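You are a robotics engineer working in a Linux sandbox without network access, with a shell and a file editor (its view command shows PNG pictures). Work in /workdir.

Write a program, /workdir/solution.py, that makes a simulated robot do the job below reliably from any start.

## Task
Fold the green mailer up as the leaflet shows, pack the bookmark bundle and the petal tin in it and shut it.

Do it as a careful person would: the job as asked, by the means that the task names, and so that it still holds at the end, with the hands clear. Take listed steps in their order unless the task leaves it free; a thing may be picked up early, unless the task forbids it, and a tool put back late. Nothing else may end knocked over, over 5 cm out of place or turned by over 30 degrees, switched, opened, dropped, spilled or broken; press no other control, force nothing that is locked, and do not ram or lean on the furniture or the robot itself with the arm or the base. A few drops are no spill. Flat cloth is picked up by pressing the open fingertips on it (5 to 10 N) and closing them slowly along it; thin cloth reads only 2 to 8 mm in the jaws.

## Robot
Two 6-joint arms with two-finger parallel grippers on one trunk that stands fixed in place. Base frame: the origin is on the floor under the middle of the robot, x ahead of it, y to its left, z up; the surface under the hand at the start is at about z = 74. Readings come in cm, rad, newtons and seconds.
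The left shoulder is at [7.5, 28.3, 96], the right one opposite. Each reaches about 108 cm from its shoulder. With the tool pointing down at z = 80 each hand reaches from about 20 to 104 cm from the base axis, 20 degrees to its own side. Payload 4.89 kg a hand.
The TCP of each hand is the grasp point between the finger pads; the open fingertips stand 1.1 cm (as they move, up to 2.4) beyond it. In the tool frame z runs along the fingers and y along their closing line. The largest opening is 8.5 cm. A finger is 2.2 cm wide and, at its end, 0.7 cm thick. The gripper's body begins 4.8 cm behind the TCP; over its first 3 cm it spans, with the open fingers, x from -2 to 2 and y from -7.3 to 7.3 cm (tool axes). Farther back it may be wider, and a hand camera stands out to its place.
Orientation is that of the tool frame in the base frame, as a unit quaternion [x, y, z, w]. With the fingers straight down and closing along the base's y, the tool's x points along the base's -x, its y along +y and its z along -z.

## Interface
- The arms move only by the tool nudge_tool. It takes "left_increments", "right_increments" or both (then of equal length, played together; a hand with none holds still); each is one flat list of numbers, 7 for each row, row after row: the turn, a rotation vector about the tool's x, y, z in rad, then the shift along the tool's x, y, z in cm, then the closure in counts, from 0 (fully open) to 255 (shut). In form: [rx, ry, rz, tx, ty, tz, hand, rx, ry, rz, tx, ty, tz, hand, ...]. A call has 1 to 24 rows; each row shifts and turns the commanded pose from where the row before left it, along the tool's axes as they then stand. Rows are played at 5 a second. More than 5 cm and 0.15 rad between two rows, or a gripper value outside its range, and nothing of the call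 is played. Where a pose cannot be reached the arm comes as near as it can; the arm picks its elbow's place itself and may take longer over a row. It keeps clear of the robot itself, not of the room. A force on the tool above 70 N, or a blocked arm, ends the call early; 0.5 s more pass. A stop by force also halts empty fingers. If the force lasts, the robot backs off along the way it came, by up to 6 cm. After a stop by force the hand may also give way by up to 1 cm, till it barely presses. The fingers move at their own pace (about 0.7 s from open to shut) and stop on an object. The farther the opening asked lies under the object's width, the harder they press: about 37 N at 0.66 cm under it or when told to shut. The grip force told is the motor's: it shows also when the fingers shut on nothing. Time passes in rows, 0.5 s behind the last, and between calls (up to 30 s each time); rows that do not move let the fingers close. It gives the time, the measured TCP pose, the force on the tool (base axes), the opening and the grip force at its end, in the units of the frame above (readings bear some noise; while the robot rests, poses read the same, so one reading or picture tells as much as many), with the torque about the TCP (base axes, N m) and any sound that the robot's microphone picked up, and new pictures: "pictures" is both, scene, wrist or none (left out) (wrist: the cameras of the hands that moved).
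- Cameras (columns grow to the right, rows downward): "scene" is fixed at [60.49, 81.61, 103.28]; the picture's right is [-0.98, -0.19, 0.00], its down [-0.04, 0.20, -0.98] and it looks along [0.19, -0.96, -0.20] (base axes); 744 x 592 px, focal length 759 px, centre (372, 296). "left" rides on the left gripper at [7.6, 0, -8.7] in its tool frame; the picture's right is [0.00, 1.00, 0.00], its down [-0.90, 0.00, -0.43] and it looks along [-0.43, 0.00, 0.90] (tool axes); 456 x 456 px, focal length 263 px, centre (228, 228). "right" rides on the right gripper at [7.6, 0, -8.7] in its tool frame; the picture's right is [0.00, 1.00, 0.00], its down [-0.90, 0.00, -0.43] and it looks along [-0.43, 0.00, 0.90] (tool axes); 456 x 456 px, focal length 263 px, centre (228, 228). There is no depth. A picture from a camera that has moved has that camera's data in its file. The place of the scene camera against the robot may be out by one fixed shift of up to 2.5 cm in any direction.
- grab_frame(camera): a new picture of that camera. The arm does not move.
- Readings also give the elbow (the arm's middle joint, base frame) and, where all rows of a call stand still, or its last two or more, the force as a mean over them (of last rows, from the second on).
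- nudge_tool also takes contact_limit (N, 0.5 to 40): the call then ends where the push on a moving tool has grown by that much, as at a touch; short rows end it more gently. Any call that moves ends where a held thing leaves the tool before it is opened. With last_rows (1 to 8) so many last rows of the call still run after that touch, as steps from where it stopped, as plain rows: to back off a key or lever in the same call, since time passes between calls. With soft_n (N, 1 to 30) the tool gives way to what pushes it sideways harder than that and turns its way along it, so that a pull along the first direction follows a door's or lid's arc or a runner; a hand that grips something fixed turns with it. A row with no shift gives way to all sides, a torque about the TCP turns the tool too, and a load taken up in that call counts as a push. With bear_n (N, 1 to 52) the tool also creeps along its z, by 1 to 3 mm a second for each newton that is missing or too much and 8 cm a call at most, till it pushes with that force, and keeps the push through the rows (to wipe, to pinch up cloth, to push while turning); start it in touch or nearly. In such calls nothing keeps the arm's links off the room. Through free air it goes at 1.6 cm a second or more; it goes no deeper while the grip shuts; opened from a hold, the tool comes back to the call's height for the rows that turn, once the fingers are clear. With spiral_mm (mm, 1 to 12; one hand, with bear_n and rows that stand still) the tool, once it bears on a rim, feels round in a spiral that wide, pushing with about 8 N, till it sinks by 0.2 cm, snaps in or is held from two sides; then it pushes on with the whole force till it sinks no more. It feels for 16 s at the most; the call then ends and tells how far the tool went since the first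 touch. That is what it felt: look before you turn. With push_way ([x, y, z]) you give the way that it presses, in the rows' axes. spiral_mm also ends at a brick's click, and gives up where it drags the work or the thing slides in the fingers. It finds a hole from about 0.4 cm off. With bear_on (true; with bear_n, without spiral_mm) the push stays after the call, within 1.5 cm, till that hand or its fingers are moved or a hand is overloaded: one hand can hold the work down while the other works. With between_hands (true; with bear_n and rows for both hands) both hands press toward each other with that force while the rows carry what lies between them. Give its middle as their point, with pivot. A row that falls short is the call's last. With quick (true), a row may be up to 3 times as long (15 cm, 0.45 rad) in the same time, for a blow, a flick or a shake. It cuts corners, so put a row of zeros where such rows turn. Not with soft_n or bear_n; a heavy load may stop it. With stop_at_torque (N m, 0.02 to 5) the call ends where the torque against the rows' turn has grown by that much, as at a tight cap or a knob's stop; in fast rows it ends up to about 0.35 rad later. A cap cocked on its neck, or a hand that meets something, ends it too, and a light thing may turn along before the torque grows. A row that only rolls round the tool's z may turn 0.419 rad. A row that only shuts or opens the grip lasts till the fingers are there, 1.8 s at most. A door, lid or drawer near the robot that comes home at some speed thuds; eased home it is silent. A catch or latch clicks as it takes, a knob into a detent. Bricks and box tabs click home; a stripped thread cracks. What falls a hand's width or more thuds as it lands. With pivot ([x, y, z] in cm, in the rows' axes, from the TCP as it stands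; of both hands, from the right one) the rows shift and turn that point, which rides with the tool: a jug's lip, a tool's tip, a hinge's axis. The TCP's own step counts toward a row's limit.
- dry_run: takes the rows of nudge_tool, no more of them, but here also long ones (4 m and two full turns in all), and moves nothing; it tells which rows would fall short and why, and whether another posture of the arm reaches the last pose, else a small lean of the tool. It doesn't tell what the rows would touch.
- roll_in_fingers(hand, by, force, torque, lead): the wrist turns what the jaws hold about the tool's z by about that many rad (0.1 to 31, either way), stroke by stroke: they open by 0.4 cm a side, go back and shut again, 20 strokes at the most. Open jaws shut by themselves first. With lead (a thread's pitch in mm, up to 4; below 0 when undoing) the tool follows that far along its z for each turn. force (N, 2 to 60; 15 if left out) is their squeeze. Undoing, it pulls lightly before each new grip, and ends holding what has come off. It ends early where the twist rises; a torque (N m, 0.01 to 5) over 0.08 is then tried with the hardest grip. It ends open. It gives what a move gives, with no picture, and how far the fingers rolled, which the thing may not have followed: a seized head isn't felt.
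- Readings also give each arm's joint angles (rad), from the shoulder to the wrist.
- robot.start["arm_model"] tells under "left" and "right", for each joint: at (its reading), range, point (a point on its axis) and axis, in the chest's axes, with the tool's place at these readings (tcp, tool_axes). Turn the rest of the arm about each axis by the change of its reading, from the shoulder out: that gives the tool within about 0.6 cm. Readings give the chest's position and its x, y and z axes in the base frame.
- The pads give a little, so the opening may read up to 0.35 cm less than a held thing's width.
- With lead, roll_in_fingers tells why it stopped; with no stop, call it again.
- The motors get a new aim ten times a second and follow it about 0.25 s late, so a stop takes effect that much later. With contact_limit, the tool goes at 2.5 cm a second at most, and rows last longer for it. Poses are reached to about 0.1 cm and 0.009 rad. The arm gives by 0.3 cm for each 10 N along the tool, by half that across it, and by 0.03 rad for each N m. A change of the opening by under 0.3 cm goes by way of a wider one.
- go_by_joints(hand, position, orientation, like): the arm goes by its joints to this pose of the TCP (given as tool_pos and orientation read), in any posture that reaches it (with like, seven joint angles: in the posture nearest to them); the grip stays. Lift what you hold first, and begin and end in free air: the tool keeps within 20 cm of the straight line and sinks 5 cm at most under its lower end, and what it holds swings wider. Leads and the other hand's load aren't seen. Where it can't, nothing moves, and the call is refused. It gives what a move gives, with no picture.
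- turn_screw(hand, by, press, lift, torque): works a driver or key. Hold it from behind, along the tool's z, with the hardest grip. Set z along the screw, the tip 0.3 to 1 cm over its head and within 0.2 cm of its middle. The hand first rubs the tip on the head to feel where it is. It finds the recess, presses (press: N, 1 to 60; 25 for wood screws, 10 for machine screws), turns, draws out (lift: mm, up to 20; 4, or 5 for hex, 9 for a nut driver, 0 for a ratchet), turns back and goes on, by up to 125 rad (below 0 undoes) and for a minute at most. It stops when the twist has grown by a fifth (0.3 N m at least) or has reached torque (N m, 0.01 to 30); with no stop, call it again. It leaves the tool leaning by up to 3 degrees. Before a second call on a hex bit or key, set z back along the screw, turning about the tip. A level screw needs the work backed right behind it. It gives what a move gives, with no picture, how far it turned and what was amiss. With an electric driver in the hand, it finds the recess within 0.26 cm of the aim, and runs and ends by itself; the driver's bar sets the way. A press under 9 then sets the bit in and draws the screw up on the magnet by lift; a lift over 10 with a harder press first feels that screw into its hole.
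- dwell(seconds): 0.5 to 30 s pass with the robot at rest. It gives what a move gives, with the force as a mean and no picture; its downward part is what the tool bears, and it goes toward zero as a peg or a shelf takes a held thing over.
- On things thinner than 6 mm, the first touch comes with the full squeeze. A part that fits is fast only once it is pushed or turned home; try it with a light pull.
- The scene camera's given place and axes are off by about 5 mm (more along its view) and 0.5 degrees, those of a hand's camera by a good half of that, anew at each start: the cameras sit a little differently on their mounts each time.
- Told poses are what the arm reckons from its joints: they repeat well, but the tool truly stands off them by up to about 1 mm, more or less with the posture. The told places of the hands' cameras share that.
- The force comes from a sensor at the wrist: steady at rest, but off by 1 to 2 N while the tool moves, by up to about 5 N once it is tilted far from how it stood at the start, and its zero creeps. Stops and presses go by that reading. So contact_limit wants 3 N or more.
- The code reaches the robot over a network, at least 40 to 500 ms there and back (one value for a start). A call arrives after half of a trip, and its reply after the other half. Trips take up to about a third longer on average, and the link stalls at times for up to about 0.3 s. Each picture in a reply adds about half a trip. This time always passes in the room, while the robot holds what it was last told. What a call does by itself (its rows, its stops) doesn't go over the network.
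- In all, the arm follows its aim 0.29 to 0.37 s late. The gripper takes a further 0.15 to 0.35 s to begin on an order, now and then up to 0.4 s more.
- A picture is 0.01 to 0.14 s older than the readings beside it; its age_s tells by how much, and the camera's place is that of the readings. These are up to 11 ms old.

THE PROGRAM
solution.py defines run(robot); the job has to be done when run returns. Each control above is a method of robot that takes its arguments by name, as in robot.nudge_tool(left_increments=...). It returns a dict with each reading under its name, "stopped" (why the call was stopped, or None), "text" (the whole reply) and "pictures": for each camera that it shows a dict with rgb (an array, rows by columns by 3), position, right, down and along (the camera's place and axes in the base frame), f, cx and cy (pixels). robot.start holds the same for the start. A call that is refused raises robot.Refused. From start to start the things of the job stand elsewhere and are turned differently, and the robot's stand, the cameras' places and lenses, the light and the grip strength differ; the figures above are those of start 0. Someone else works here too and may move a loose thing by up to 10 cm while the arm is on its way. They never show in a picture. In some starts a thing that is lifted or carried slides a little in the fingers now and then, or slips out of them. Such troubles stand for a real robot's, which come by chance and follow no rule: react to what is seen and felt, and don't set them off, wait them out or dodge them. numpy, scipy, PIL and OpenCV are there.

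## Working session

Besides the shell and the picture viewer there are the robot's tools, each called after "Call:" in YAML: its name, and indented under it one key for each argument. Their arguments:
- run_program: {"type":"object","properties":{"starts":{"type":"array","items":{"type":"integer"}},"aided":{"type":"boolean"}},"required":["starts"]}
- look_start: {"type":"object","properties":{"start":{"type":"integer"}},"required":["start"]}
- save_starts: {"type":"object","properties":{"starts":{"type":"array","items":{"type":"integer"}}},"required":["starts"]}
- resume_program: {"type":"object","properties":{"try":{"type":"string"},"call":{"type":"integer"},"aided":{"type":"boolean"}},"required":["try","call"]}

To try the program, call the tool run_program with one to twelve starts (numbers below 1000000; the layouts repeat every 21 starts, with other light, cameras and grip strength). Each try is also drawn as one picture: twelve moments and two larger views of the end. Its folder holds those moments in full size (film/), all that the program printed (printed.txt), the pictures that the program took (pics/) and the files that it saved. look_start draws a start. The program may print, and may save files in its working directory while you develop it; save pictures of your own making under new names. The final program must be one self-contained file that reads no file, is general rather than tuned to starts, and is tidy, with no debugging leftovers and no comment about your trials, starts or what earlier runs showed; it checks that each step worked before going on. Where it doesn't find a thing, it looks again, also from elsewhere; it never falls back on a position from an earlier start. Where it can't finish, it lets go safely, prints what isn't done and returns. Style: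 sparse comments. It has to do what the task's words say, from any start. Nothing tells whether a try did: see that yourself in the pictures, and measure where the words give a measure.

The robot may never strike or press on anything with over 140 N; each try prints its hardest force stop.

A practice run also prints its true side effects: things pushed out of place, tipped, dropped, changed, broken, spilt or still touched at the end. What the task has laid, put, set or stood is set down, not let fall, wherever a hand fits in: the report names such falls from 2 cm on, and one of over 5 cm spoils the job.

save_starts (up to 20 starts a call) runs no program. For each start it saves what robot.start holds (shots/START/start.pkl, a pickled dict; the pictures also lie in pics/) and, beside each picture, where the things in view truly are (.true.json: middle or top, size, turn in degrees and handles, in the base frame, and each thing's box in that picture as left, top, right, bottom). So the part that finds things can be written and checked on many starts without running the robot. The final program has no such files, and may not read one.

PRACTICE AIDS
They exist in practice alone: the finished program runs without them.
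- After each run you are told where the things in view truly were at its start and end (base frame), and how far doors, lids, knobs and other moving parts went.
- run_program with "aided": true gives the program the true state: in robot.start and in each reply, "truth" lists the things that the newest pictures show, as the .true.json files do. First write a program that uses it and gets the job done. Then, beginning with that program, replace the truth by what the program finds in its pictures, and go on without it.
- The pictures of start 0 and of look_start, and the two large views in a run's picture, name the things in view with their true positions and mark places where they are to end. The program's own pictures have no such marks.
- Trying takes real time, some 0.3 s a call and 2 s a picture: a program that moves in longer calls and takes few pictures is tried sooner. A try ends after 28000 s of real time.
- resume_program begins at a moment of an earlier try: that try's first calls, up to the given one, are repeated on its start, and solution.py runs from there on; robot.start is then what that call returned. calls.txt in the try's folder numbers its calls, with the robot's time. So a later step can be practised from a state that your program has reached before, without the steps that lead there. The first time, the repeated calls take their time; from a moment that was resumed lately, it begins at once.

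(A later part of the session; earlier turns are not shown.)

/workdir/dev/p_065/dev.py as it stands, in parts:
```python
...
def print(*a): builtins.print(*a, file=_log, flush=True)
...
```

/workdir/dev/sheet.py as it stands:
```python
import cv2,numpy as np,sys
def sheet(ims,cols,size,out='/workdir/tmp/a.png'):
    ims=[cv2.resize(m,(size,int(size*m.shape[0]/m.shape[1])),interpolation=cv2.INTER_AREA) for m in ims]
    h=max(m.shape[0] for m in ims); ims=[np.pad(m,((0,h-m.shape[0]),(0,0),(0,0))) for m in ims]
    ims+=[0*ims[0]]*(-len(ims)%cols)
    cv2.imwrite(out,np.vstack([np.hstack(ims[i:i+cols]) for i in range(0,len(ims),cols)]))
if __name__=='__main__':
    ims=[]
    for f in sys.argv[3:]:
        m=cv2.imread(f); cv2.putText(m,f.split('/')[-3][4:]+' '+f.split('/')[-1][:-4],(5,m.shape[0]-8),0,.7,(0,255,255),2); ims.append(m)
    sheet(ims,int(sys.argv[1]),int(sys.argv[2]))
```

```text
truly, parts that move: green mailer right inner wall turns from 90 (shut) to 0 (open) degrees: 0 at the start, 0 to 109.2 on the way, 91.2 at the end; green mailer right wall top turns from 90 (shut) to 0 (open) degrees: 0 at the start, 0 to 97.9 on the way, 88 at the end; green mailer right outer wall turns from 90 (shut) to 0 (open) degrees: -0 at the start, -0 to 90.5 on the way, 89.5 at the end; green mailer left front ear turns from 90 (shut) to 0 (open) degrees: -0 at the start, -3.4 to 167.8 on the way, 89.4 at the end; green mailer right back ear turns from 90 (shut) to 0 (open) degrees: 0 at the start, -1.9 to 163.3 on the way, 89.5 at the end; green mailer right front ear turns from 90 (shut) to 0 (open) degrees: -0 at the start, -3.4 to 165.5 on the way, 89.4 at the end; green mailer front wall turns from 90 (shut) to 0 (open) degrees: 0 at the start, -0.1 to 136.3 on the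 way, 84.2 at the end; green mailer right lid wing turns from 90 (shut) to 0 (open) degrees: 0 at the start, 0 to 93.9 on the way, 63.1 at the end
Gave up: a flap of the lid stays out. Not done: fold the lid's wings and tuck flap; shut the lid.

start 241: the program ran to its end; ended at 716 s after 239 calls; force stops 0; side effects: none; picture: runs/065_start241/film.png
truly, at the start (base frame, cm): green mailer middle [77.6, 1.0, 74.1], turned -43.0 degrees; bookmark bundle middle [81.8, 32.6, 74.8], turned 116.0 degrees; green mailer inside top [77.9, 1.3, 74.3], turned -43.0 degrees; petal tin middle [91.2, -36.3, 74.9], turned 38.0 degrees; green mailer left inner wall middle [64.0, 13.8, 74.1], turned to 0.0 degrees (shut 90.0, open 0.0); green mailer left wall top middle [66.3, 11.6, 74.1], turned to 0.0 degrees (shut 90.0, open 0.0); green mailer left outer wall middle [68.7, 9.4, 74.1], turned to -0.0 degrees (shut 90.0, open 0.0); green mailer left front ear middle [63.5, 2.7, 74.1], turned to -0.0 degrees (shut 90.0, open 0.0); green mailer left back ear middle [75.0, 15.0, 74.1], turned to 0.0 degrees (shut 90.0, open 0.0); green mailer front wall middle [71.8, -5.2, 74.1], turned to 0.0 degrees (shut 90.0, open 0.0); green mailer right front ear middle [80.2, -13.0, 74.1], turned to -0.0 degrees (shut 90.0, open 0.0); green mailer left lid wing middle [81.8, 20.5, 74.1], turned to 0.0 degrees (shut 90.0, open 0.0)
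truly, at the end (base frame, cm): green mailer middle [73.7, 6.6, 74.1], turned -90.0 degrees; green mailer lid middle [74.3, 6.6, 80.1], turned to 93.3 degrees (shut 90.0, open 0.0); green mailer tuck flap middle [68.6, 6.7, 77.6], turned to 85.0 degrees (shut 90.0, open 0.0); green mailer right wall top middle [73.6, -2.4, 80.0], turned to 90.3 degrees (shut 90.0, open 0.0); green mailer left wall top middle [73.8, 15.6, 79.9], turned to 91.7 degrees (shut 90.0, open 0.0); green mailer front wall middle [67.9, 6.7, 77.0], turned to 86.5 degrees (shut 90.0, open 0.0); green mailer right lid wing middle [74.1, -1.6, 77.9], turned to 88.8 degrees (shut 90.0, open 0.0); green mailer left lid wing middle [74.2, 14.8, 77.9], turned to 90.9 degrees (shut 90.0, open 0.0); green mailer right front ear middle [70.3, -2.4, 77.1], turned to 89.5 degrees (shut 90.0, open 0.0); green mailer left front ear middle [70.4, 15.7, 77.1], turned to 89.5 degrees (shut 90.0, open 0.0); green mailer right inner wall middle [73.6, -2.0, 77.1], turned to 89.0 degrees (shut 90.0, open 0.0); green mailer left inner wall middle [73.8, 15.3, 77.1], turned to 87.6 degrees (shut 90.0, open 0.0); green mailer back wall middle [79.6, 6.6, 77.1], turned to 85.3 degrees (shut 90.0, open 0.0); green mailer right outer wall middle [73.6, -2.7, 77.1], turned to 89.5 degrees (shut 90.0, open 0.0); green mailer left outer wall middle [73.8, 16.0, 77.1], turned to 89.5 degrees (shut 90.0, open 0.0); green mailer left back ear middle [77.2, 15.6, 77.1], turned to 89.4 degrees (shut 90.0, open 0.0)
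truly, parts that move: green mailer left inner wall turns from 90 (shut) to 0 (open) degrees: 0 at the start, 0 to 110 on the way, 87.6 at the end; green mailer left wall top turns from 90 (shut) to 0 (open) degrees: 0 at the start, 0 to 97.4 on the way, 91.7 at the end; green mailer left outer wall turns from 90 (shut) to 0 (open) degrees: -0 at the start, -0 to 90.3 on the way, 89.5 at the end; green mailer left front ear turns from 90 (shut) to 0 (open) degrees: -0 at the start, -2.3 to 164.8 on the way, 89.5 at the end; green mailer left back ear turns from 90 (shut) to 0 (open) degrees: 0 at the start, -2.6 to 162.5 on the way, 89.4 at the end; green mailer front wall turns from 90 (shut) to 0 (open) degrees: 0 at the start, 0 to 135.6 on the way, 86.5 at the end; green mailer right front ear turns from 90 (shut) to 0 (open) degrees: -0 at the start, -2.3 to 164.3 on the way, 89.5 at the end; green mailer left lid wing turns from 90 (shut) to 0 (open) degrees: 0 at the start, 0 to 172 on the way, 90.9 at the end

start 242: the program ran to its end; ended at 729 s after 271 calls; force stops 0; side effects: none; picture: runs/065_start242/film.png
truly, at the start (base frame, cm): green mailer middle [76.8, 3.0, 74.1], turned -117.0 degrees; bookmark bundle middle [93.3, 24.7, 74.8], turned -15.0 degrees; green mailer inside top [77.1, 2.8, 74.3], turned -117.0 degrees; petal tin middle [82.6, -30.6, 74.9], turned -135.0 degrees; green mailer right inner wall middle [68.3, -13.6, 74.1], turned to 0.0 degrees (shut 90.0, open 0.0); green mailer right wall top middle [69.7, -10.8, 74.1], turned to 0.0 degrees (shut 90.0, open 0.0); green mailer right back ear middle [79.1, -11.0, 74.1], turned to 0.0 degrees (shut 90.0, open 0.0); green mailer right outer wall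 middle [71.2, -7.9, 74.1], turned to -0.0 degrees (shut 90.0, open 0.0); green mailer right lid wing middle [87.3, -13.9, 74.1], turned to 0.0 degrees (shut 90.0, open 0.0); green mailer right front ear middle [64.1, -3.4, 74.1], turned to -0.0 degrees (shut 90.0, open 0.0); green mailer left front ear middle [74.5, 17.1, 74.1], turned to -0.0 degrees (shut 90.0, open 0.0); green mailer back wall middle [84.4, -0.9, 74.1], turned to -0.0 degrees (shut 90.0, open 0.0); green mailer left inner wall middle [85.2, 19.7, 74.1], turned to 0.0 degrees (shut 90.0, open 0.0); green mailer lid middle [91.9, -4.7, 74.1], turned to -0.0 degrees (shut 90.0, open 0.0); green mailer left wall top middle [83.8, 16.8, 74.1], turned to 0.0 degrees (shut 90.0, open 0.0); green mailer left outer wall middle [82.3, 13.9, 74.1], turned to -0.0 degrees (shut 90.0, open 0.0)
truly, at the end (base frame, cm): green mailer middle [69.3, 7.1, 74.1], turned -88.0 degrees; green mailer lid middle [69.8, 7.1, 80.0], turned to 92.8 degrees (shut 90.0, open 0.0); green mailer tuck flap middle [64.1, 6.9, 77.4], turned to 85.7 degrees (shut 90.0, open 0.0); green mailer right wall top middle [69.7, -2.0, 79.9], turned to 90.7 degrees (shut 90.0, open 0.0); green mailer left wall top middle [69.0, 16.1, 79.9], turned to 91.8 degrees (shut 90.0, open 0.0); green mailer front wall middle [63.4, 6.8, 77.0], turned to 84.8 degrees (shut 90.0, open 0.0); green mailer right lid wing middle [70.0, -1.2, 77.8], turned to 88.8 degrees (shut 90.0, open 0.0); green mailer left lid wing middle [69.4, 15.3, 77.8], turned to 88.8 degrees (shut 90.0, open 0.0); green mailer right front ear middle [66.2, -2.1, 77.1], turned to 89.4 degrees (shut 90.0, open 0.0); green mailer left front ear middle [65.6, 15.9, 77.1],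 turned to 89.4 degrees (shut 90.0, open 0.0); green mailer right inner wall middle [69.6, -1.6, 77.1], turned to 88.6 degrees (shut 90.0, open 0.0); green mailer left inner wall middle [69.0, 15.7, 77.1], turned to 87.5 degrees (shut 90.0, open 0.0); green mailer back wall middle [75.1, 7.3, 77.1], turned to 87.0 degrees (shut 90.0, open 0.0); green mailer right outer wall middle [69.7, -2.3, 77.1], turned to 89.5 degrees (shut 90.0, open 0.0); green mailer left outer wall middle [69.0, 16.4, 77.1], turned to 89.5 degrees (shut 90.0, open 0.0)
truly, parts that move: green mailer right inner wall turns from 90 (shut) to 0 (open) degrees: 0 at the start, 0 to 108.8 on the way, 88.6 at the end; green mailer right wall top turns from 90 (shut) to 0 (open) degrees: 0 at the start, 0 to 98.7 on the way, 90.7 at the end; green mailer right back ear turns from 90 (shut) to 0 (open) degrees: 0 at the start, -4.2 to 160.7 on the way, 89.5 at the end; green mailer right outer wall turns from 90 (shut) to 0 (open) degrees: -0 at the start, -0 to 90.3 on the way, 89.5 at the end; green mailer right lid wing turns from 90 (shut) to 0 (open) degrees: 0 at the start, 0 to 170.5 on the way, 88.8 at the end; green mailer right front ear turns from 90 (shut) to 0 (open) degrees: -0 at the start, -2.5 to 169.8 on the way, 89.4 at the end; green mailer left front ear turns from 90 (shut) to 0 (open) degrees: -0 at the start, -2.5 to 165.1 on the way, 89.4 at the end; green mailer back wall turns from 90 (shut) to 0 (open) degrees: -0 at the start, -0 to 137.2 on the way, 87 at the end

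start 244: the program ran to its end; ended at 709 s after 248 calls; force stops 0; side effects: none; picture: runs/065_start244/film.png
truly, at the start (base frame, cm): green mailer middle [76.0, -11.6, 74.1], turned -50.0 degrees; bookmark bundle middle [73.3, 18.9, 74.8], turned 1.0 degrees; green mailer inside top [76.3, -11.3, 74.3], turned -50.0 degrees; petal tin middle [72.4, -46.0, 74.9], turned -90.0 degrees; green mailer left inner wall middle [64.1, 2.7, 74.1], turned to 0.0 degrees (shut 90.0, open 0.0); green mailer left wall top middle [66.1, 0.3, 74.1], turned to 0.0 degrees (shut 90.0, open 0.0); green mailer front wall middle [69.5, -17.0, 74.1], turned to 0.0 degrees (shut 90.0, open 0.0); green mailer left outer wall middle [68.2, -2.2, 74.1], turned to -0.0 degrees (shut 90.0, open 0.0); green mailer right front ear middle [76.9, -25.8, 74.1], turned to -0.0 degrees (shut 90.0, open 0.0); green mailer left back ear middle [75.1, 2.6, 74.1], turned to 0.0 degrees (shut 90.0, open 0.0); green mailer left front ear middle [62.2, -8.2, 74.1], turned to -0.0 degrees (shut 90.0, open 0.0); green mailer left lid wing middle [82.5, 7.2, 74.1], turned to 0.0 degrees (shut 90.0, open 0.0); green mailer right outer wall middle [83.9, -21.0, 74.1], turned to -0.0 degrees (shut 90.0, open 0.0); green mailer right wall top middle [85.9, -23.5, 74.1], turned to 0.0 degrees (shut 90.0, open 0.0); green mailer right inner wall middle [88.0, -25.9, 74.1], turned to 0.0 degrees (shut 90.0, open 0.0); green mailer back wall middle [82.6, -6.1, 74.1], turned to -0.0 degrees (shut 90.0, open 0.0)
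truly, at the end (base frame, cm): green mailer middle [69.4, 6.5, 74.1], turned -89.0 degrees; green mailer lid middle [69.9, 6.5, 80.0], turned to 94.0 degrees (shut 90.0, open 0.0); green mailer right wall top middle [69.5, -2.5, 80.0], turned to 89.9 degrees (shut 90.0, open 0.0); green mailer tuck flap middle [64.2, 6.5, 77.4], turned to 84.5 degrees (shut 90.0, open 0.0); green mailer left wall top middle [69.3, 15.5, 79.9], turned to 92.3 degrees (shut 90.0, open 0.0); green mailer front wall middle [63.5, 6.5, 77.0], turned to 85.7 degrees (shut 90.0, open 0.0); green mailer right lid wing middle [69.9, -1.6, 77.8], turned to 92.4 degrees (shut 90.0, open 0.0); green mailer left lid wing middle [69.8, 14.8, 77.8], turned to 88.8 degrees (shut 90.0, open 0.0); green mailer right front ear middle [66.1, -2.5, 77.1], turned to 89.4 degrees (shut 90.0, open 0.0); green mailer right inner wall middle [69.5, -2.1, 77.1], turned to 89.4 degrees (shut 90.0, open 0.0); green mailer left front ear middle [65.9, 15.5, 77.1], turned to 89.5 degrees (shut 90.0, open 0.0); green mailer back wall middle [75.2, 6.6, 77.1], turned to 85.8 degrees (shut 90.0, open 0.0); green mailer left inner wall middle [69.3, 15.2, 77.1], turned to 86.9 degrees (shut 90.0, open 0.0); green mailer right outer wall middle [69.5, -2.8, 77.1], turned to 89.5 degrees (shut 90.0, open 0.0); green mailer left outer wall middle [69.3, 15.9, 77.1], turned to 89.5 degrees (shut 90.0, open 0.0)
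truly, parts that move: green mailer left inner wall turns from 90 (shut) to 0 (open) degrees: 0 at the start, 0 to 106.8 on the way, 86.9 at the end; green mailer left wall top turns from 90 (shut) to 0 (open) degrees: 0 at the start, 0 to 98.7 on the way, 92.3 at the end; green mailer front wall turns from 90 (shut) to 0 (open) degrees: 0 at the start, 0 to 136.9 on the way, 85.7 at the end; green mailer left outer wall turns from 90 (shut) to 0 (open) degrees: -0 at the start, -0 to 90.3 on the way, 89.5 at the end; green mailer right front ear turns from 90 (shut) to 0 (open) degrees: -0 at the start, -4.5 to 164.4 on the way, 89.4 at the end; green mailer left back ear turns from 90 (shut) to 0 (open) degrees: 0 at the start, -3 to 162.9 on the way, 89.5 at the end; green mailer left front ear turns from 90 (shut) to 0 (open) degrees: -0 at the start, -4.5 to 163.2 on the way, 89.5 at the end; green mailer left lid wing turns from 90 (shut) to 0 (open) degrees: 0 at the start, 0 to 169 on the way, 88.8 at the end

start 245: the program ran to its end; ended at 814 s after 274 calls; force stops 0; side effects: none; picture: runs/065_start245/film.png
truly, at the start (base frame, cm): green mailer middle [75.9, 1.4, 74.1], turned -127.0 degrees; bookmark bundle middle [92.6, 30.7, 74.8], turned 65.0 degrees; green mailer inside top [76.2, 1.1, 74.3], turned -127.0 degrees; petal tin middle [76.7, -24.2, 74.9], turned -168.0 degrees; green mailer right inner wall middle [64.6, -13.5, 74.1], turned to 0.0 degrees (shut 90.0, open 0.0); green mailer right wall top middle [66.5, -11.0, 74.1], turned to 0.0 degrees (shut 90.0, open 0.0); green mailer right outer wall middle [68.5, -8.4, 74.1], turned to -0.0 degrees (shut 90.0, open 0.0); green mailer right front ear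 middle [62.2, -2.7, 74.1], turned to -0.0 degrees (shut 90.0, open 0.0); green mailer right back ear middle [75.6, -12.9, 74.1], turned to 0.0 degrees (shut 90.0, open 0.0); green mailer front wall middle [69.1, 6.5, 74.1], turned to 0.0 degrees (shut 90.0, open 0.0); green mailer left front ear middle [76.1, 15.6, 74.1], turned to -0.0 degrees (shut 90.0, open 0.0); green mailer right lid wing middle [83.2, -17.2, 74.1], turned to 0.0 degrees (shut 90.0, open 0.0); green mailer back wall middle [82.7, -3.8, 74.1], turned to -0.0 degrees (shut 90.0, open 0.0); green mailer left outer wall middle [83.3, 11.1, 74.1], turned to -0.0 degrees (shut 90.0, open 0.0); green mailer left wall top middle [85.2, 13.7, 74.1], turned to 0.0 degrees (shut 90.0, open 0.0)
truly, at the end (base frame, cm): green mailer middle [68.3, 6.4, 74.1], turned -88.0 degrees; green mailer lid middle [68.7, 6.4, 80.0], turned to 92.9 degrees (shut 90.0, open 0.0); green mailer tuck flap middle [63.1, 6.2, 77.4], turned to 85.9 degrees (shut 90.0, open 0.0); green mailer right wall top middle [68.7, -2.6, 79.9], turned to 90.6 degrees (shut 90.0, open 0.0); green mailer left wall top middle [67.9, 15.4, 79.9], turned to 91.6 degrees (shut 90.0, open 0.0); green mailer front wall middle [62.5, 6.2, 77.0], turned to 87.0 degrees (shut 90.0, open 0.0); green mailer right lid wing middle [69.0, -1.8, 77.8], turned to 88.8 degrees (shut 90.0, open 0.0); green mailer left lid wing middle [68.3, 14.6, 77.8], turned to 89.5 degrees (shut 90.0, open 0.0); green mailer right front ear middle [65.4, -2.7, 77.0], turned to 89.5 degrees (shut 90.0, open 0.0); green mailer left front ear middle [64.6, 15.3, 77.0], turned to 89.5 degrees (shut 90.0, open 0.0); green mailer right inner wall middle [68.6, -2.2, 77.1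], turned to 88.7 degrees (shut 90.0, open 0.0); green mailer left inner wall middle [67.9, 15.0, 77.1], turned to 87.7 degrees (shut 90.0, open 0.0); green mailer back wall middle [74.1, 6.7, 77.1], turned to 86.9 degrees (shut 90.0, open 0.0); green mailer right outer wall middle [68.7, -2.9, 77.1], turned to 89.5 degrees (shut 90.0, open 0.0); green mailer left outer wall middle [67.9, 15.8, 77.1], turned to 89.5 degrees (shut 90.0, open 0.0)
truly, parts that move: green mailer right inner wall turns from 90 (shut) to 0 (open) degrees: 0 at the start, 0 to 104.6 on the way, 88.7 at the end; green mailer right wall top turns from 90 (shut) to 0 (open) degrees: 0 at the start, 0 to 98 on the way, 90.6 at the end; green mailer right outer wall turns from 90 (shut) to 0 (open) degrees: -0 at the start, -0 to 90.4 on the way, 89.5 at the end; green mailer right front ear turns from 90 (shut) to 0 (open) degrees: -0 at the start, -3.6 to 160.3 on the way, 89.5 at the end; green mailer right back ear turns from 90 (shut) to 0 (open) degrees: 0 at the start, -4.6 to 165.4 on the way, 89.5 at the end; green mailer front wall turns from 90 (shut) to 0 (open) degrees: 0 at the start, -0.1 to 136.4 on the way, 87 at the end; green mailer left front ear turns from 90 (shut) to 0 (open) degrees: -0 at the start, -3.6 to 167.1 on the way, 89.5 at the end; green mailer right lid wing turns from 90 (shut) to 0 (open) degrees: 0 at the start, 0 to 168.9 on the way, 88.8 at the end

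start 246: the program ran to its end; ended at 715 s after 253 calls; force stops 0; side effects: none; picture: runs/065_start246/film.png
truly, at the start (base frame, cm): green mailer middle [75.3, -9.8, 74.1], turned -105.0 degrees; bookmark bundle middle [91.4, 16.8, 74.8], turned -65.0 degrees; green mailer inside top [75.7, -9.9, 74.3], turned -105.0 degrees; petal tin middle [89.2, -32.2, 74.9], turned 56.0 degrees; green mailer right inner wall middle [70.4, -27.8, 74.1], turned to 0.0 degrees (shut 90.0, open 0.0); green mailer right wall top middle [71.3, -24.7, 74.1], turned to 0.0 degrees (shut 90.0, open 0.0); green mailer right outer wall middle [72.1, -21.6, 74.1], turned to -0.0 degrees (shut 90.0, open 0.0); green mailer right back ear middle [80.4, -23.0, 74.1], turned to 0.0 degrees (shut 90.0, open 0.0); green mailer right front ear middle [64.2, -18.6, 74.1], turned to -0.0 degrees (shut 90.0, open 0.0); green mailer left front ear middle [70.3, 3.5, 74.1], turned to -0.0 degrees (shut 90.0, open 0.0); green mailer left inner wall middle [80.3, 8.3, 74.1], turned to 0.0 degrees (shut 90.0, open 0.0); green mailer left wall top middle [79.4, 5.2, 74.1], turned to 0.0 degrees (shut 90.0, open 0.0); green mailer left outer wall middle [78.6, 2.1, 74.1], turned to -0.0 degrees (shut 90.0, open 0.0); green mailer right lid wing middle [89.1, -24.2, 74.1], turned to 0.0 degrees (shut 90.0, open 0.0); green mailer back wall middle [83.6, -12.0, 74.1], turned to -0.0 degrees (shut 90.0, open 0.0); green mailer front wall middle [67.1, -7.5, 74.1], turned to 0.0 degrees (shut 90.0, open 0.0)
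truly, at the end (base frame, cm): green mailer middle [69.2, 6.4, 74.1], turned -88.0 degrees; green mailer lid middle [69.8, 6.4, 79.9], turned to 94.8 degrees (shut 90.0, open 0.0); green mailer right wall top middle [69.5, -2.6, 80.0], turned to 90.4 degrees (shut 90.0, open 0.0); green mailer left wall top middle [69.0, 15.4, 79.9], turned to 91.3 degrees (shut 90.0, open 0.0); green mailer tuck flap middle [64.1, 6.2, 77.3], turned to 83.6 degrees (shut 90.0, open 0.0); green mailer front wall middle [63.3, 6.2, 77.0], turned to 84.5 degrees (shut 90.0, open 0.0); green mailer left lid wing middle [69.5, 14.6, 77.8], turned to 89.8 degrees (shut 90.0, open 0.0); green mailer right lid wing middle [70.0, -1.8, 77.8], turned to 88.9 degrees (shut 90.0, open 0.0); green mailer right front ear middle [66.1, -2.7, 77.1], turned to 89.4 degrees (shut 90.0, open 0.0); green mailer left front ear middle [65.5, 15.3, 77.1], turned to 89.4 degrees (shut 90.0, open 0.0); green mailer right inner wall middle [69.5, -2.2, 77.1], turned to 88.9 degrees (shut 90.0, open 0.0); green mailer left inner wall middle [69.0, 15.0, 77.1], turned to 88.0 degrees (shut 90.0, open 0.0); green mailer back wall middle [75.1, 6.6, 77.1], turned to 85.6 degrees (shut 90.0, open 0.0); green mailer right outer wall middle [69.5, -3.0, 77.1], turned to 89.5 degrees (shut 90.0, open 0.0); green mailer left outer wall middle [69.0, 15.8, 77.1], turned to 89.5 degrees (shut 90.0, open 0.0)
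truly, parts that move: green mailer right inner wall turns from 90 (shut) to 0 (open) degrees: 0 at the start, -0.1 to 110.7 on the way, 88.9 at the end; green mailer right wall top turns from 90 (shut) to 0 (open) degrees: 0 at the start, -0.1 to 98.6 on the way, 90.4 at the end; green mailer right outer wall turns from 90 (shut) to 0 (open) degrees: -0 at the start, -0 to 90.4 on the way, 89.5 at the end; green mailer right back ear turns from 90 (shut) to 0 (open) degrees: 0 at the start, -2.6 to 161.4 on the way, 89.4 at the end; green mailer right front ear turns from 90 (shut) to 0 (open) degrees: -0 at the start, -2.9 to 162.7 on the way, 89.4 at the end; green mailer left front ear turns from 90 (shut) to 0 (open) degrees: -0 at the start, -2.9 to 164.4 on the way, 89.4 at the end; green mailer left inner wall turns from 90 (shut) to 0 (open) degrees: 0 at the start, 0 to 109 on the way, 88 at the end; green mailer left wall top turns from 90 (shut) to 0 (open) degrees: 0 at the start, 0 to 98.2 on the way, 91.3 at the end

start 247: the program ran to its end; ended at 647 s after 268 calls; force stops 0; side effects: none; picture: runs/065_start247/film.png
truly, at the start (base frame, cm): green mailer middle [79.9, -8.3, 74.1], turned 151.0 degrees; bookmark bundle middle [90.5, 26.9, 74.8], turned 2.0 degrees; green mailer inside top [79.7, -8.6, 74.3], turned 151.0 degrees; petal tin middle [102.5, -30.6, 74.9], turned 178.0 degrees; green mailer right inner wall middle [63.6, 0.7, 74.1], turned to -0.0 degrees (shut 90.0, open 0.0); green mailer right wall top middle [66.3, -0.8, 74.1], turned to -0.0 degrees (shut 90.0, open 0.0); green mailer right front ear middle [73.9, 4.6, 74.1], turned to -0.0 degrees (shut 90.0, open 0.0); green mailer right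 outer wall middle [69.2, -2.4, 74.1], turned to -0.0 degrees (shut 90.0, open 0.0); green mailer right back ear middle [65.8, -10.1, 74.1], turned to 0.0 degrees (shut 90.0, open 0.0)
truly, at the end (base frame, cm): green mailer middle [70.5, 5.1, 74.1], turned -68.0 degrees; bookmark bundle middle [71.2, 5.4, 75.1], turned -72.0 degrees; green mailer inside top [70.9, 5.3, 74.3], turned -68.0 degrees; petal tin middle [71.4, -7.6, 74.9], turned 177.0 degrees; green mailer right wall top middle [73.9, -3.3, 80.0], turned to 88.6 degrees (shut 90.0, open 0.0); green mailer right lid wing middle [80.7, -2.0, 85.5], turned to 0.0 degrees (shut 90.0, open 0.0); green mailer right front ear middle [70.9, -4.4, 76.9], turned to 89.5 degrees (shut 90.0, open 0.0); green mailer right outer wall middle [74.0, -3.6, 77.1], turned to 89.5 degrees (shut 90.0, open 0.0); green mailer right inner wall middle [73.7, -2.9, 77.1], turned to 90.7 degrees (shut 90.0, open 0.0); green mailer right back ear middle [77.1, -2.0, 77.2], turned to 89.4 degrees (shut 90.0, open 0.0); green mailer lid middle [76.8, 7.6, 85.4], turned to 0.3 degrees (shut 90.0, open 0.0); green mailer tuck flap middle [77.5, 7.9, 93.4], turned to 0.8 degrees (shut 90.0, open 0.0); green mailer front wall middle [65.3, 3.0, 77.0], turned to 89.7 degrees (shut 90.0, open 0.0); green mailer back wall middle [76.0, 7.3, 77.1], turned to 84.2 degrees (shut 90.0, open 0.0); green mailer left wall top middle [67.2, 13.5, 80.0], turned to 87.4 degrees (shut 90.0, open 0.0); green mailer left inner wall middle [67.3, 13.1, 77.1], turned to 91.9 degrees (shut 90.0, open 0.0)
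truly, parts that move: green mailer right inner wall turns from 90 (shut) to 0 (open) degrees: -0 at the start, -0 to 109.1 on the way, 90.7 at the end; green mailer right wall top turns from 90 (shut) to 0 (open) degrees: -0 at the start, -0 to 90 on the way, 88.6 at the end; green mailer right front ear turns from 90 (shut) to 0 (open) degrees: -0 at the start, -1.4 to 160.4 on the way, 89.5 at the end; green mailer right outer wall turns from 90 (shut) to 0 (open) degrees: -0 at the start, -0 to 90.4 on the way, 89.5 at the end; green mailer right back ear turns from 90 (shut) to 0 (open) degrees: 0 at the start, -1.6 to 162.6 on the way, 89.4 at the end; green mailer lid turns from 90 (shut) to 0 (open) degrees: -0 at the start, -1.4 to 6.2 on the way, 0.3 at the end; green mailer back wall turns from 90 (shut) to 0 (open) degrees: -0 at the start, -0 to 135.5 on the way, 84.2 at the end; green mailer right lid wing turns from 90 (shut) to 0 (open) degrees: 0 at the start, 0 to 0.1 on the way, 0 at the end
Gave up: the petal tin can't be gripped. Not done: pack the petal tin; fold the lid's wings and tuck flap; shut the lid.

start 248: the program ran to its end; ended at 679 s after 243 calls; force stops 0; side effects: none; picture: runs/065_start248/film.png
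truly, at the start (base frame, cm): green mailer middle [73.7, 1.5, 74.1], turned -102.0 degrees; bookmark bundle middle [91.9, 28.4, 74.8], turned 113.0 degrees; green mailer inside top [74.1, 1.4, 74.3], turned -102.0 degrees; petal tin middle [100.0, -28.5, 74.9], turned -10.0 degrees; green mailer left front ear middle [67.7, 14.4, 74.1], turned to -0.0 degrees (shut 90.0, open 0.0); green mailer right inner wall middle [69.9, -16.8, 74.1], turned to 0.0 degrees (shut 90.0, open 0.0); green mailer right wall top middle [70.5, -13.7, 74.1], turned to 0.0 degrees (shut 90.0, open 0.0); green mailer right front ear middle [63.1, -8.1, 74.1], turned to -0.0 degrees (shut 90.0, open 0.0); green mailer right outer wall middle [71.2, -10.5, 74.1], turned to -0.0 degrees (shut 90.0, open 0.0); green mailer front wall middle [65.3, 3.2, 74.1], turned to 0.0 degrees (shut 90.0, open 0.0); green mailer left wall top middle [76.8, 16.6, 74.1], turned to 0.0 degrees (shut 90.0, open 0.0); green mailer left outer wall middle [76.1, 13.5, 74.1], turned to -0.0 degrees (shut 90.0, open 0.0); green mailer left inner wall middle [77.4, 19.7, 74.1], turned to 0.0 degrees (shut 90.0, open 0.0); green mailer right back ear middle [79.6, -11.5, 74.1], turned to 0.0 degrees (shut 90.0, open 0.0); green mailer right lid wing middle [88.3, -12.1, 74.1], turned to 0.0 degrees (shut 90.0, open 0.0); green mailer back wall middle [82.1, -0.3, 74.1], turned to -0.0 degrees (shut 90.0, open 0.0)
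truly, at the end (base frame, cm): green mailer middle [69.0, 5.9, 74.1], turned -88.0 degrees; green mailer lid middle [69.5, 5.9, 79.9], turned to 93.7 degrees (shut 90.0, open 0.0); green mailer left wall top middle [68.8, 14.9, 79.9], turned to 91.4 degrees (shut 90.0, open 0.0); green mailer tuck flap middle [63.9, 5.8, 77.3], turned to 85.1 degrees (shut 90.0, open 0.0); green mailer right wall top middle [69.3, -3.1, 79.9], turned to 90.8 degrees (shut 90.0, open 0.0); green mailer front wall middle [63.2, 5.8, 77.0], turned to 86.6 degrees (shut 90.0, open 0.0); green mailer left lid wing middle [69.2, 14.2, 77.8], turned to 88.9 degrees (shut 90.0, open 0.0); green mailer right lid wing middle [69.7, -2.3, 77.8], turned to 89.0 degrees (shut 90.0, open 0.0); green mailer left front ear middle [65.5, 14.8, 77.1], turned to 89.5 degrees (shut 90.0, open 0.0); green mailer left inner wall middle [68.8, 14.5, 77.1], turned to 87.9 degrees (shut 90.0, open 0.0); green mailer right front ear middle [66.0, -3.2, 77.1], turned to 89.5 degrees (shut 90.0, open 0.0); green mailer back wall middle [74.9, 6.1, 77.1], turned to 86.8 degrees (shut 90.0, open 0.0); green mailer right inner wall middle [69.3, -2.7, 77.1], turned to 88.5 degrees (shut 90.0, open 0.0); green mailer left outer wall middle [68.8, 15.3, 77.1], turned to 89.5 degrees (shut 90.0, open 0.0); green mailer right outer wall middle [69.3, -3.4, 77.1], turned to 89.5 degrees (shut 90.0, open 0.0)
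truly, parts that move: green mailer left front ear turns from 90 (shut) to 0 (open) degrees: -0 at the start, -3.4 to 163.6 on the way, 89.5 at the end; green mailer right inner wall turns from 90 (shut) to 0 (open) degrees: 0 at the start, 0 to 108.5 on the way, 88.5 at the end; green mailer right wall top turns from 90 (shut) to 0 (open) degrees: 0 at the start, 0 to 98.1 on the way, 90.8 at the end; green mailer right front ear turns from 90 (shut) to 0 (open) degrees: -0 at the start, -3.4 to 163 on the way, 89.5 at the end; green mailer right outer wall turns from 90 (shut) to 0 (open) degrees: -0 at the start, -0 to 90.4 on the way, 89.5 at the end; green mailer front wall turns from 90 (shut) to 0 (open) degrees: 0 at the start, 0 to 136.3 on the way, 86.6 at the end; green mailer left wall top turns from 90 (shut) to 0 (open) degrees: 0 at the start, 0 to 98 on the way, 91.4 at the end; green mailer left outer wall turns from 90 (shut) to 0 (open) degrees: -0 at the start, -0 to 90.4 on the way, 89.5 at the end

start 249: the program ran to its end; ended at 671 s after 251 calls; force stops 0; side effects: none; picture: runs/065_start249/film.png
truly, at the start (base frame, cm): green mailer middle [73.3, 1.3, 74.1], turned -110.0 degrees; bookmark bundle middle [79.6, 31.5, 74.8], turned -143.0 degrees; green mailer inside top [73.6, 1.1, 74.3], turned -110.0 degrees; petal tin middle [81.0, -24.0, 74.9], turned 85.0 degrees; green mailer right inner wall middle [67.0, -16.3, 74.1], turned to 0.0 degrees (shut 90.0, open 0.0); green mailer right wall top middle [68.1, -13.3, 74.1], turned to 0.0 degrees (shut 90.0, open 0.0); green mailer right outer wall middle [69.2, -10.3, 74.1], turned to -0.0 degrees (shut 90.0, open 0.0); green mailer right back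 ear middle [77.4, -12.4, 74.1], turned to 0.0 degrees (shut 90.0, open 0.0); green mailer right front ear middle [61.5, -6.7, 74.1], turned to -0.0 degrees (shut 90.0, open 0.0); green mailer right lid wing middle [85.9, -14.2, 74.1], turned to 0.0 degrees (shut 90.0, open 0.0); green mailer left front ear middle [69.2, 14.9, 74.1], turned to -0.0 degrees (shut 90.0, open 0.0); green mailer back wall middle [81.3, -1.6, 74.1], turned to -0.0 degrees (shut 90.0, open 0.0); green mailer front wall middle [65.2, 4.1, 74.1], turned to 0.0 degrees (shut 90.0, open 0.0); green mailer lid middle [89.2, -4.4, 74.1], turned to -0.0 degrees (shut 90.0, open 0.0); green mailer left wall top middle [78.4, 15.9, 74.1], turned to 0.0 degrees (shut 90.0, open 0.0); green mailer left outer wall middle [77.4, 12.8, 74.1], turned to -0.0 degrees (shut 90.0, open 0.0)
truly, at the end (base frame, cm): green mailer middle [68.7, 7.1, 74.1], turned -88.0 degrees; green mailer lid middle [69.4, 7.1, 80.0], turned to 93.8 degrees (shut 90.0, open 0.0); green mailer tuck flap middle [63.6, 6.9, 77.6], turned to 84.5 degrees (shut 90.0, open 0.0); green mailer right wall top middle [69.0, -2.0, 79.9], turned to 90.5 degrees (shut 90.0, open 0.0); green mailer left wall top middle [68.5, 16.1, 79.9], turned to 91.2 degrees (shut 90.0, open 0.0); green mailer front wall middle [62.9, 6.9, 77.0], turned to 86.3 degrees (shut 90.0, open 0.0); green mailer right lid wing middle [69.5, -1.2, 77.9], turned to 88.8 degrees (shut 90.0, open 0.0); green mailer left lid wing middle [69.0, 15.3, 77.9], turned to 89.2 degrees (shut 90.0, open 0.0); green mailer right front ear middle [65.7, -2.0, 77.1], turned to 89.5 degrees (shut 90.0, open 0.0); green mailer right inner wall middle [69.0, -1.6, 77.1],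 turned to 88.8 degrees (shut 90.0, open 0.0); green mailer left front ear middle [65.2, 16.0, 77.1], turned to 89.5 degrees (shut 90.0, open 0.0); green mailer left inner wall middle [68.5, 15.7, 77.1], turned to 88.1 degrees (shut 90.0, open 0.0); green mailer back wall middle [74.6, 7.2, 77.1], turned to 85.2 degrees (shut 90.0, open 0.0); green mailer right outer wall middle [69.0, -2.3, 77.1], turned to 89.5 degrees (shut 90.0, open 0.0); green mailer left outer wall middle [68.5, 16.4, 77.1], turned to 89.5 degrees (shut 90.0, open 0.0); green mailer left back ear middle [71.9, 16.2, 77.1], turned to 89.4 degrees (shut 90.0, open 0.0)
truly, parts that move: green mailer right inner wall turns from 90 (shut) to 0 (open) degrees: 0 at the start, 0 to 109.3 on the way, 88.8 at the end; green mailer right wall top turns from 90 (shut) to 0 (open) degrees: 0 at the start, 0 to 97.9 on the way, 90.5 at the end; green mailer right outer wall turns from 90 (shut) to 0 (open) degrees: -0 at the start, -0 to 90.4 on the way, 89.5 at the end; green mailer right back ear turns from 90 (shut) to 0 (open) degrees: 0 at the start, -2.3 to 162.5 on the way, 89.4 at the end; green mailer right front ear turns from 90 (shut) to 0 (open) degrees: -0 at the start, -1.8 to 163 on the way, 89.5 at the end; green mailer right lid wing turns from 90 (shut) to 0 (open) degrees: 0 at the start, 0 to 169.5 on the way, 88.8 at the end; green mailer left front ear turns from 90 (shut) to 0 (open) degrees: -0 at the start, -1.8 to 163.3 on the way, 89.5 at the end; green mailer back wall turns from 90 (shut) to 0 (open) degrees: -0 at the start, -0 to 136 on the way, 85.2 at the end

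start 250: the program ran to its end; ended at 681 s after 249 calls; force stops 0; side effects: none; picture: runs/065_start250/film.png
truly, at the start (base frame, cm): green mailer middle [76.1, -2.7, 74.1], turned -74.0 degrees; bookmark bundle middle [85.8, 28.3, 74.8], turned -77.0 degrees; green mailer inside top [76.5, -2.6, 74.3], turned -74.0 degrees; petal tin middle [72.7, -30.5, 74.9], turned -31.0 degrees; green mailer left inner wall middle [70.9, 15.2, 74.1], turned to 0.0 degrees (shut 90.0, open 0.0); green mailer left wall top middle [71.8, 12.1, 74.1], turned to 0.0 degrees (shut 90.0, open 0.0); green mailer right front ear middle [71.2, -16.1, 74.1], turned to -0.0 degrees (shut 90.0, open 0.0); green mailer left outer wall middle [72.7, 9.0, 74.1], turned to -0.0 degrees (shut 90.0, open 0.0); green mailer right inner wall middle [81.2, -20.7, 74.1], turned to 0.0 degrees (shut 90.0, open 0.0); green mailer left back ear middle [81.0, 10.6, 74.1], turned to 0.0 degrees (shut 90.0, open 0.0); green mailer right wall top middle [80.3, -17.6, 74.1], turned to 0.0 degrees (shut 90.0, open 0.0); green mailer right outer wall middle [79.5, -14.5, 74.1], turned to -0.0 degrees (shut 90.0, open 0.0); green mailer left front ear middle [64.8, 6.0, 74.1], turned to -0.0 degrees (shut 90.0, open 0.0); green mailer front wall middle [67.9, -5.1, 74.1], turned to 0.0 degrees (shut 90.0, open 0.0); green mailer left lid wing middle [89.6, 11.9, 74.1], turned to 0.0 degrees (shut 90.0, open 0.0); green mailer right back ear middle [87.3, -11.5, 74.1], turned to 0.0 degrees (shut 90.0, open 0.0)
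truly, at the end (base frame, cm): green mailer middle [69.8, 5.7, 74.1], turned -90.0 degrees; green mailer lid middle [70.5, 5.7, 80.0], turned to 94.7 degrees (shut 90.0, open 0.0); green mailer tuck flap middle [64.7, 5.8, 77.4], turned to 83.8 degrees (shut 90.0, open 0.0); green mailer right wall top middle [69.8, -3.3, 80.0], turned to 90.3 degrees (shut 90.0, open 0.0); green mailer left wall top middle [69.9, 14.8, 79.9], turned to 91.7 degrees (shut 90.0, open 0.0); green mailer front wall middle [64.0, 5.8, 77.0], turned to 87.3 degrees (shut 90.0, open 0.0); green mailer right lid wing middle [70.4, -2.5, 77.8], turned to 89.2 degrees (shut 90.0, open 0.0); green mailer left lid wing middle [70.4, 14.0, 77.8], turned to 89.1 degrees (shut 90.0, open 0.0); green mailer right front ear middle [66.5, -3.3, 77.0], turned to 89.5 degrees (shut 90.0, open 0.0); green mailer left front ear middle [66.6, 14.8, 77.0], turned to 89.5 degrees (shut 90.0, open 0.0); green mailer right inner wall middle [69.8, -2.9, 77.1], turned to 89.0 degrees (shut 90.0, open 0.0); green mailer left inner wall middle [69.9, 14.4, 77.1], turned to 87.6 degrees (shut 90.0, open 0.0); green mailer back wall middle [75.7, 5.7, 77.1], turned to 85.0 degrees (shut 90.0, open 0.0); green mailer right outer wall middle [69.8, -3.6, 77.1], turned to 89.5 degrees (shut 90.0, open 0.0); green mailer left outer wall middle [69.9, 15.1, 77.1], turned to 89.5 degrees (shut 90.0, open 0.0)
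truly, parts that move: green mailer left inner wall turns from 90 (shut) to 0 (open) degrees: 0 at the start, -0.2 to 107.7 on the way, 87.6 at the end; green mailer left wall top turns from 90 (shut) to 0 (open) degrees: 0 at the start, -0.3 to 97.7 on the way, 91.7 at the end; green mailer right front ear turns from 90 (shut) to 0 (open) degrees: -0 at the start, -2.5 to 164.3 on the way, 89.5 at the end; green mailer left outer wall turns from 90 (shut) to 0 (open) degrees: -0 at the start, -0 to 90.3 on the way, 89.5 at the end; green mailer right inner wall turns from 90 (shut) to 0 (open) degrees: 0 at the start, 0 to 109.4 on the way, 89 at the end; green mailer left back ear turns from 90 (shut) to 0 (open) degrees: 0 at the start, -2.3 to 163.1 on the way, 89.5 at the end; green mailer right wall top turns from 90 (shut) to 0 (open) degrees: 0 at the start, 0 to 98.1 on the way, 90.3 at the end; green mailer right outer wall turns from 90 (shut) to 0 (open) degrees: -0 at the start, -0 to 90.4 on the way, 89.5 at the end
```

```bash
cd /workdir; cat > dev/calls.py <<'E'
import sys,glob
for run in sys.argv[2:]:
    L=[l.split() for l in open(f'/workdir/runs/{run}/calls.txt') if l[0].isdigit()]
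    t=0;out=[]
    for l in L:
        d=float(l[1])-t;t=float(l[1])
        if int(l[0])>=int(sys.argv[1]): out.append('[%s]'%l[0] if l[3]=='grab_frame' else '%.1f'%d)
    print(run,' '.join(out)); print(' '.join(f.split('/')[-1][:5] for f in sorted(glob.glob(f'/workdir/runs/{run}/pics/*.png'))[-22:]))
E
python3 dev/calls.py 175 065_start239 065_start247; python3 dev/sheet.py 6 300 $(ls runs/065_start239/pics/*.png | tail -12) $(ls runs/065_start247/pics/*.png | tail -18)
```

```text
065_start239 1.3 1.8 2.5 2.6 2.7 [180] [181] 9.7 2.9 [184] 2.6 2.3 2.4 5.2 4.5 2.3 1.3 2.6 [193] [194] 8.5 3.3 [197] 1.7 2.3 2.2 5.1 3.7 2.6 1.3 2.6 [206] [207] 6.8 2.9 2.9 4.0 5.5 1.9 3.4 1.8 2.9 2.5 3.0 5.5 2.0 3.5 4.3 2.8 2.1 2.6 [226] [227] 8.2 3.1 2.9 3.7 5.6 1.9 3.2 1.7 3.0 2.5 2.9 5.6 2.0 3.1 4.3 2.8 2.1 2.6 [246] [247] 14.4 2.9 2.7 3.7 5.5 2.0 3.2 1.7 2.9 2.6 2.9 5.6 1.9 3.1 4.4 2.7 2.2 2.6 [266] [267] 9.2
110_l 127_r 128_l 144_r 145_l 169_r 194_r 195_l 220_r 221_l 225_l 234_r 235_l 239_r 248_r 249_l 270_r 271_l 292_r 293_l 314_r 315_l
065_start247 2.9 2.9 2.2 2.0 1.1 1.6 3.5 5.6 1.6 1.7 1.6 2.6 1.7 1.6 1.3 1.8 2.8 2.5 2.6 [194] [195] 10.4 3.0 [198] 2.2 2.4 2.4 5.5 1.4 4.2 2.6 1.3 2.8 [208] [209] 8.2 3.2 [212] 1.9 1.9 4.4 1.2 2.2 [218] 1.6 2.4 2.2 5.1 2.9 1.4 2.5 [226] [227] 7.0 2.1 [230] 3.5 3.6 [233] 1.6 1.2 2.2 1.2 1.4 [239] 1.7 1.1 1.4 1.1 1.5 [245] 1.6 1.2 1.4 1.1 1.6 [251] 1.7 1.2 1.3 1.2 1.3 [257] 1.7 1.1 1.4 1.1 1.5 [263] 1.7 2.3 5.8 2.2 2.2
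151_l 167_r 168_l 193_r 212_r 213_l 236_r 237_l 241_l 252_r 253_l 256_r 262_r 271_r 272_l 275_l 278_r 285_r 291_r 297_r 303_r 310_r
```

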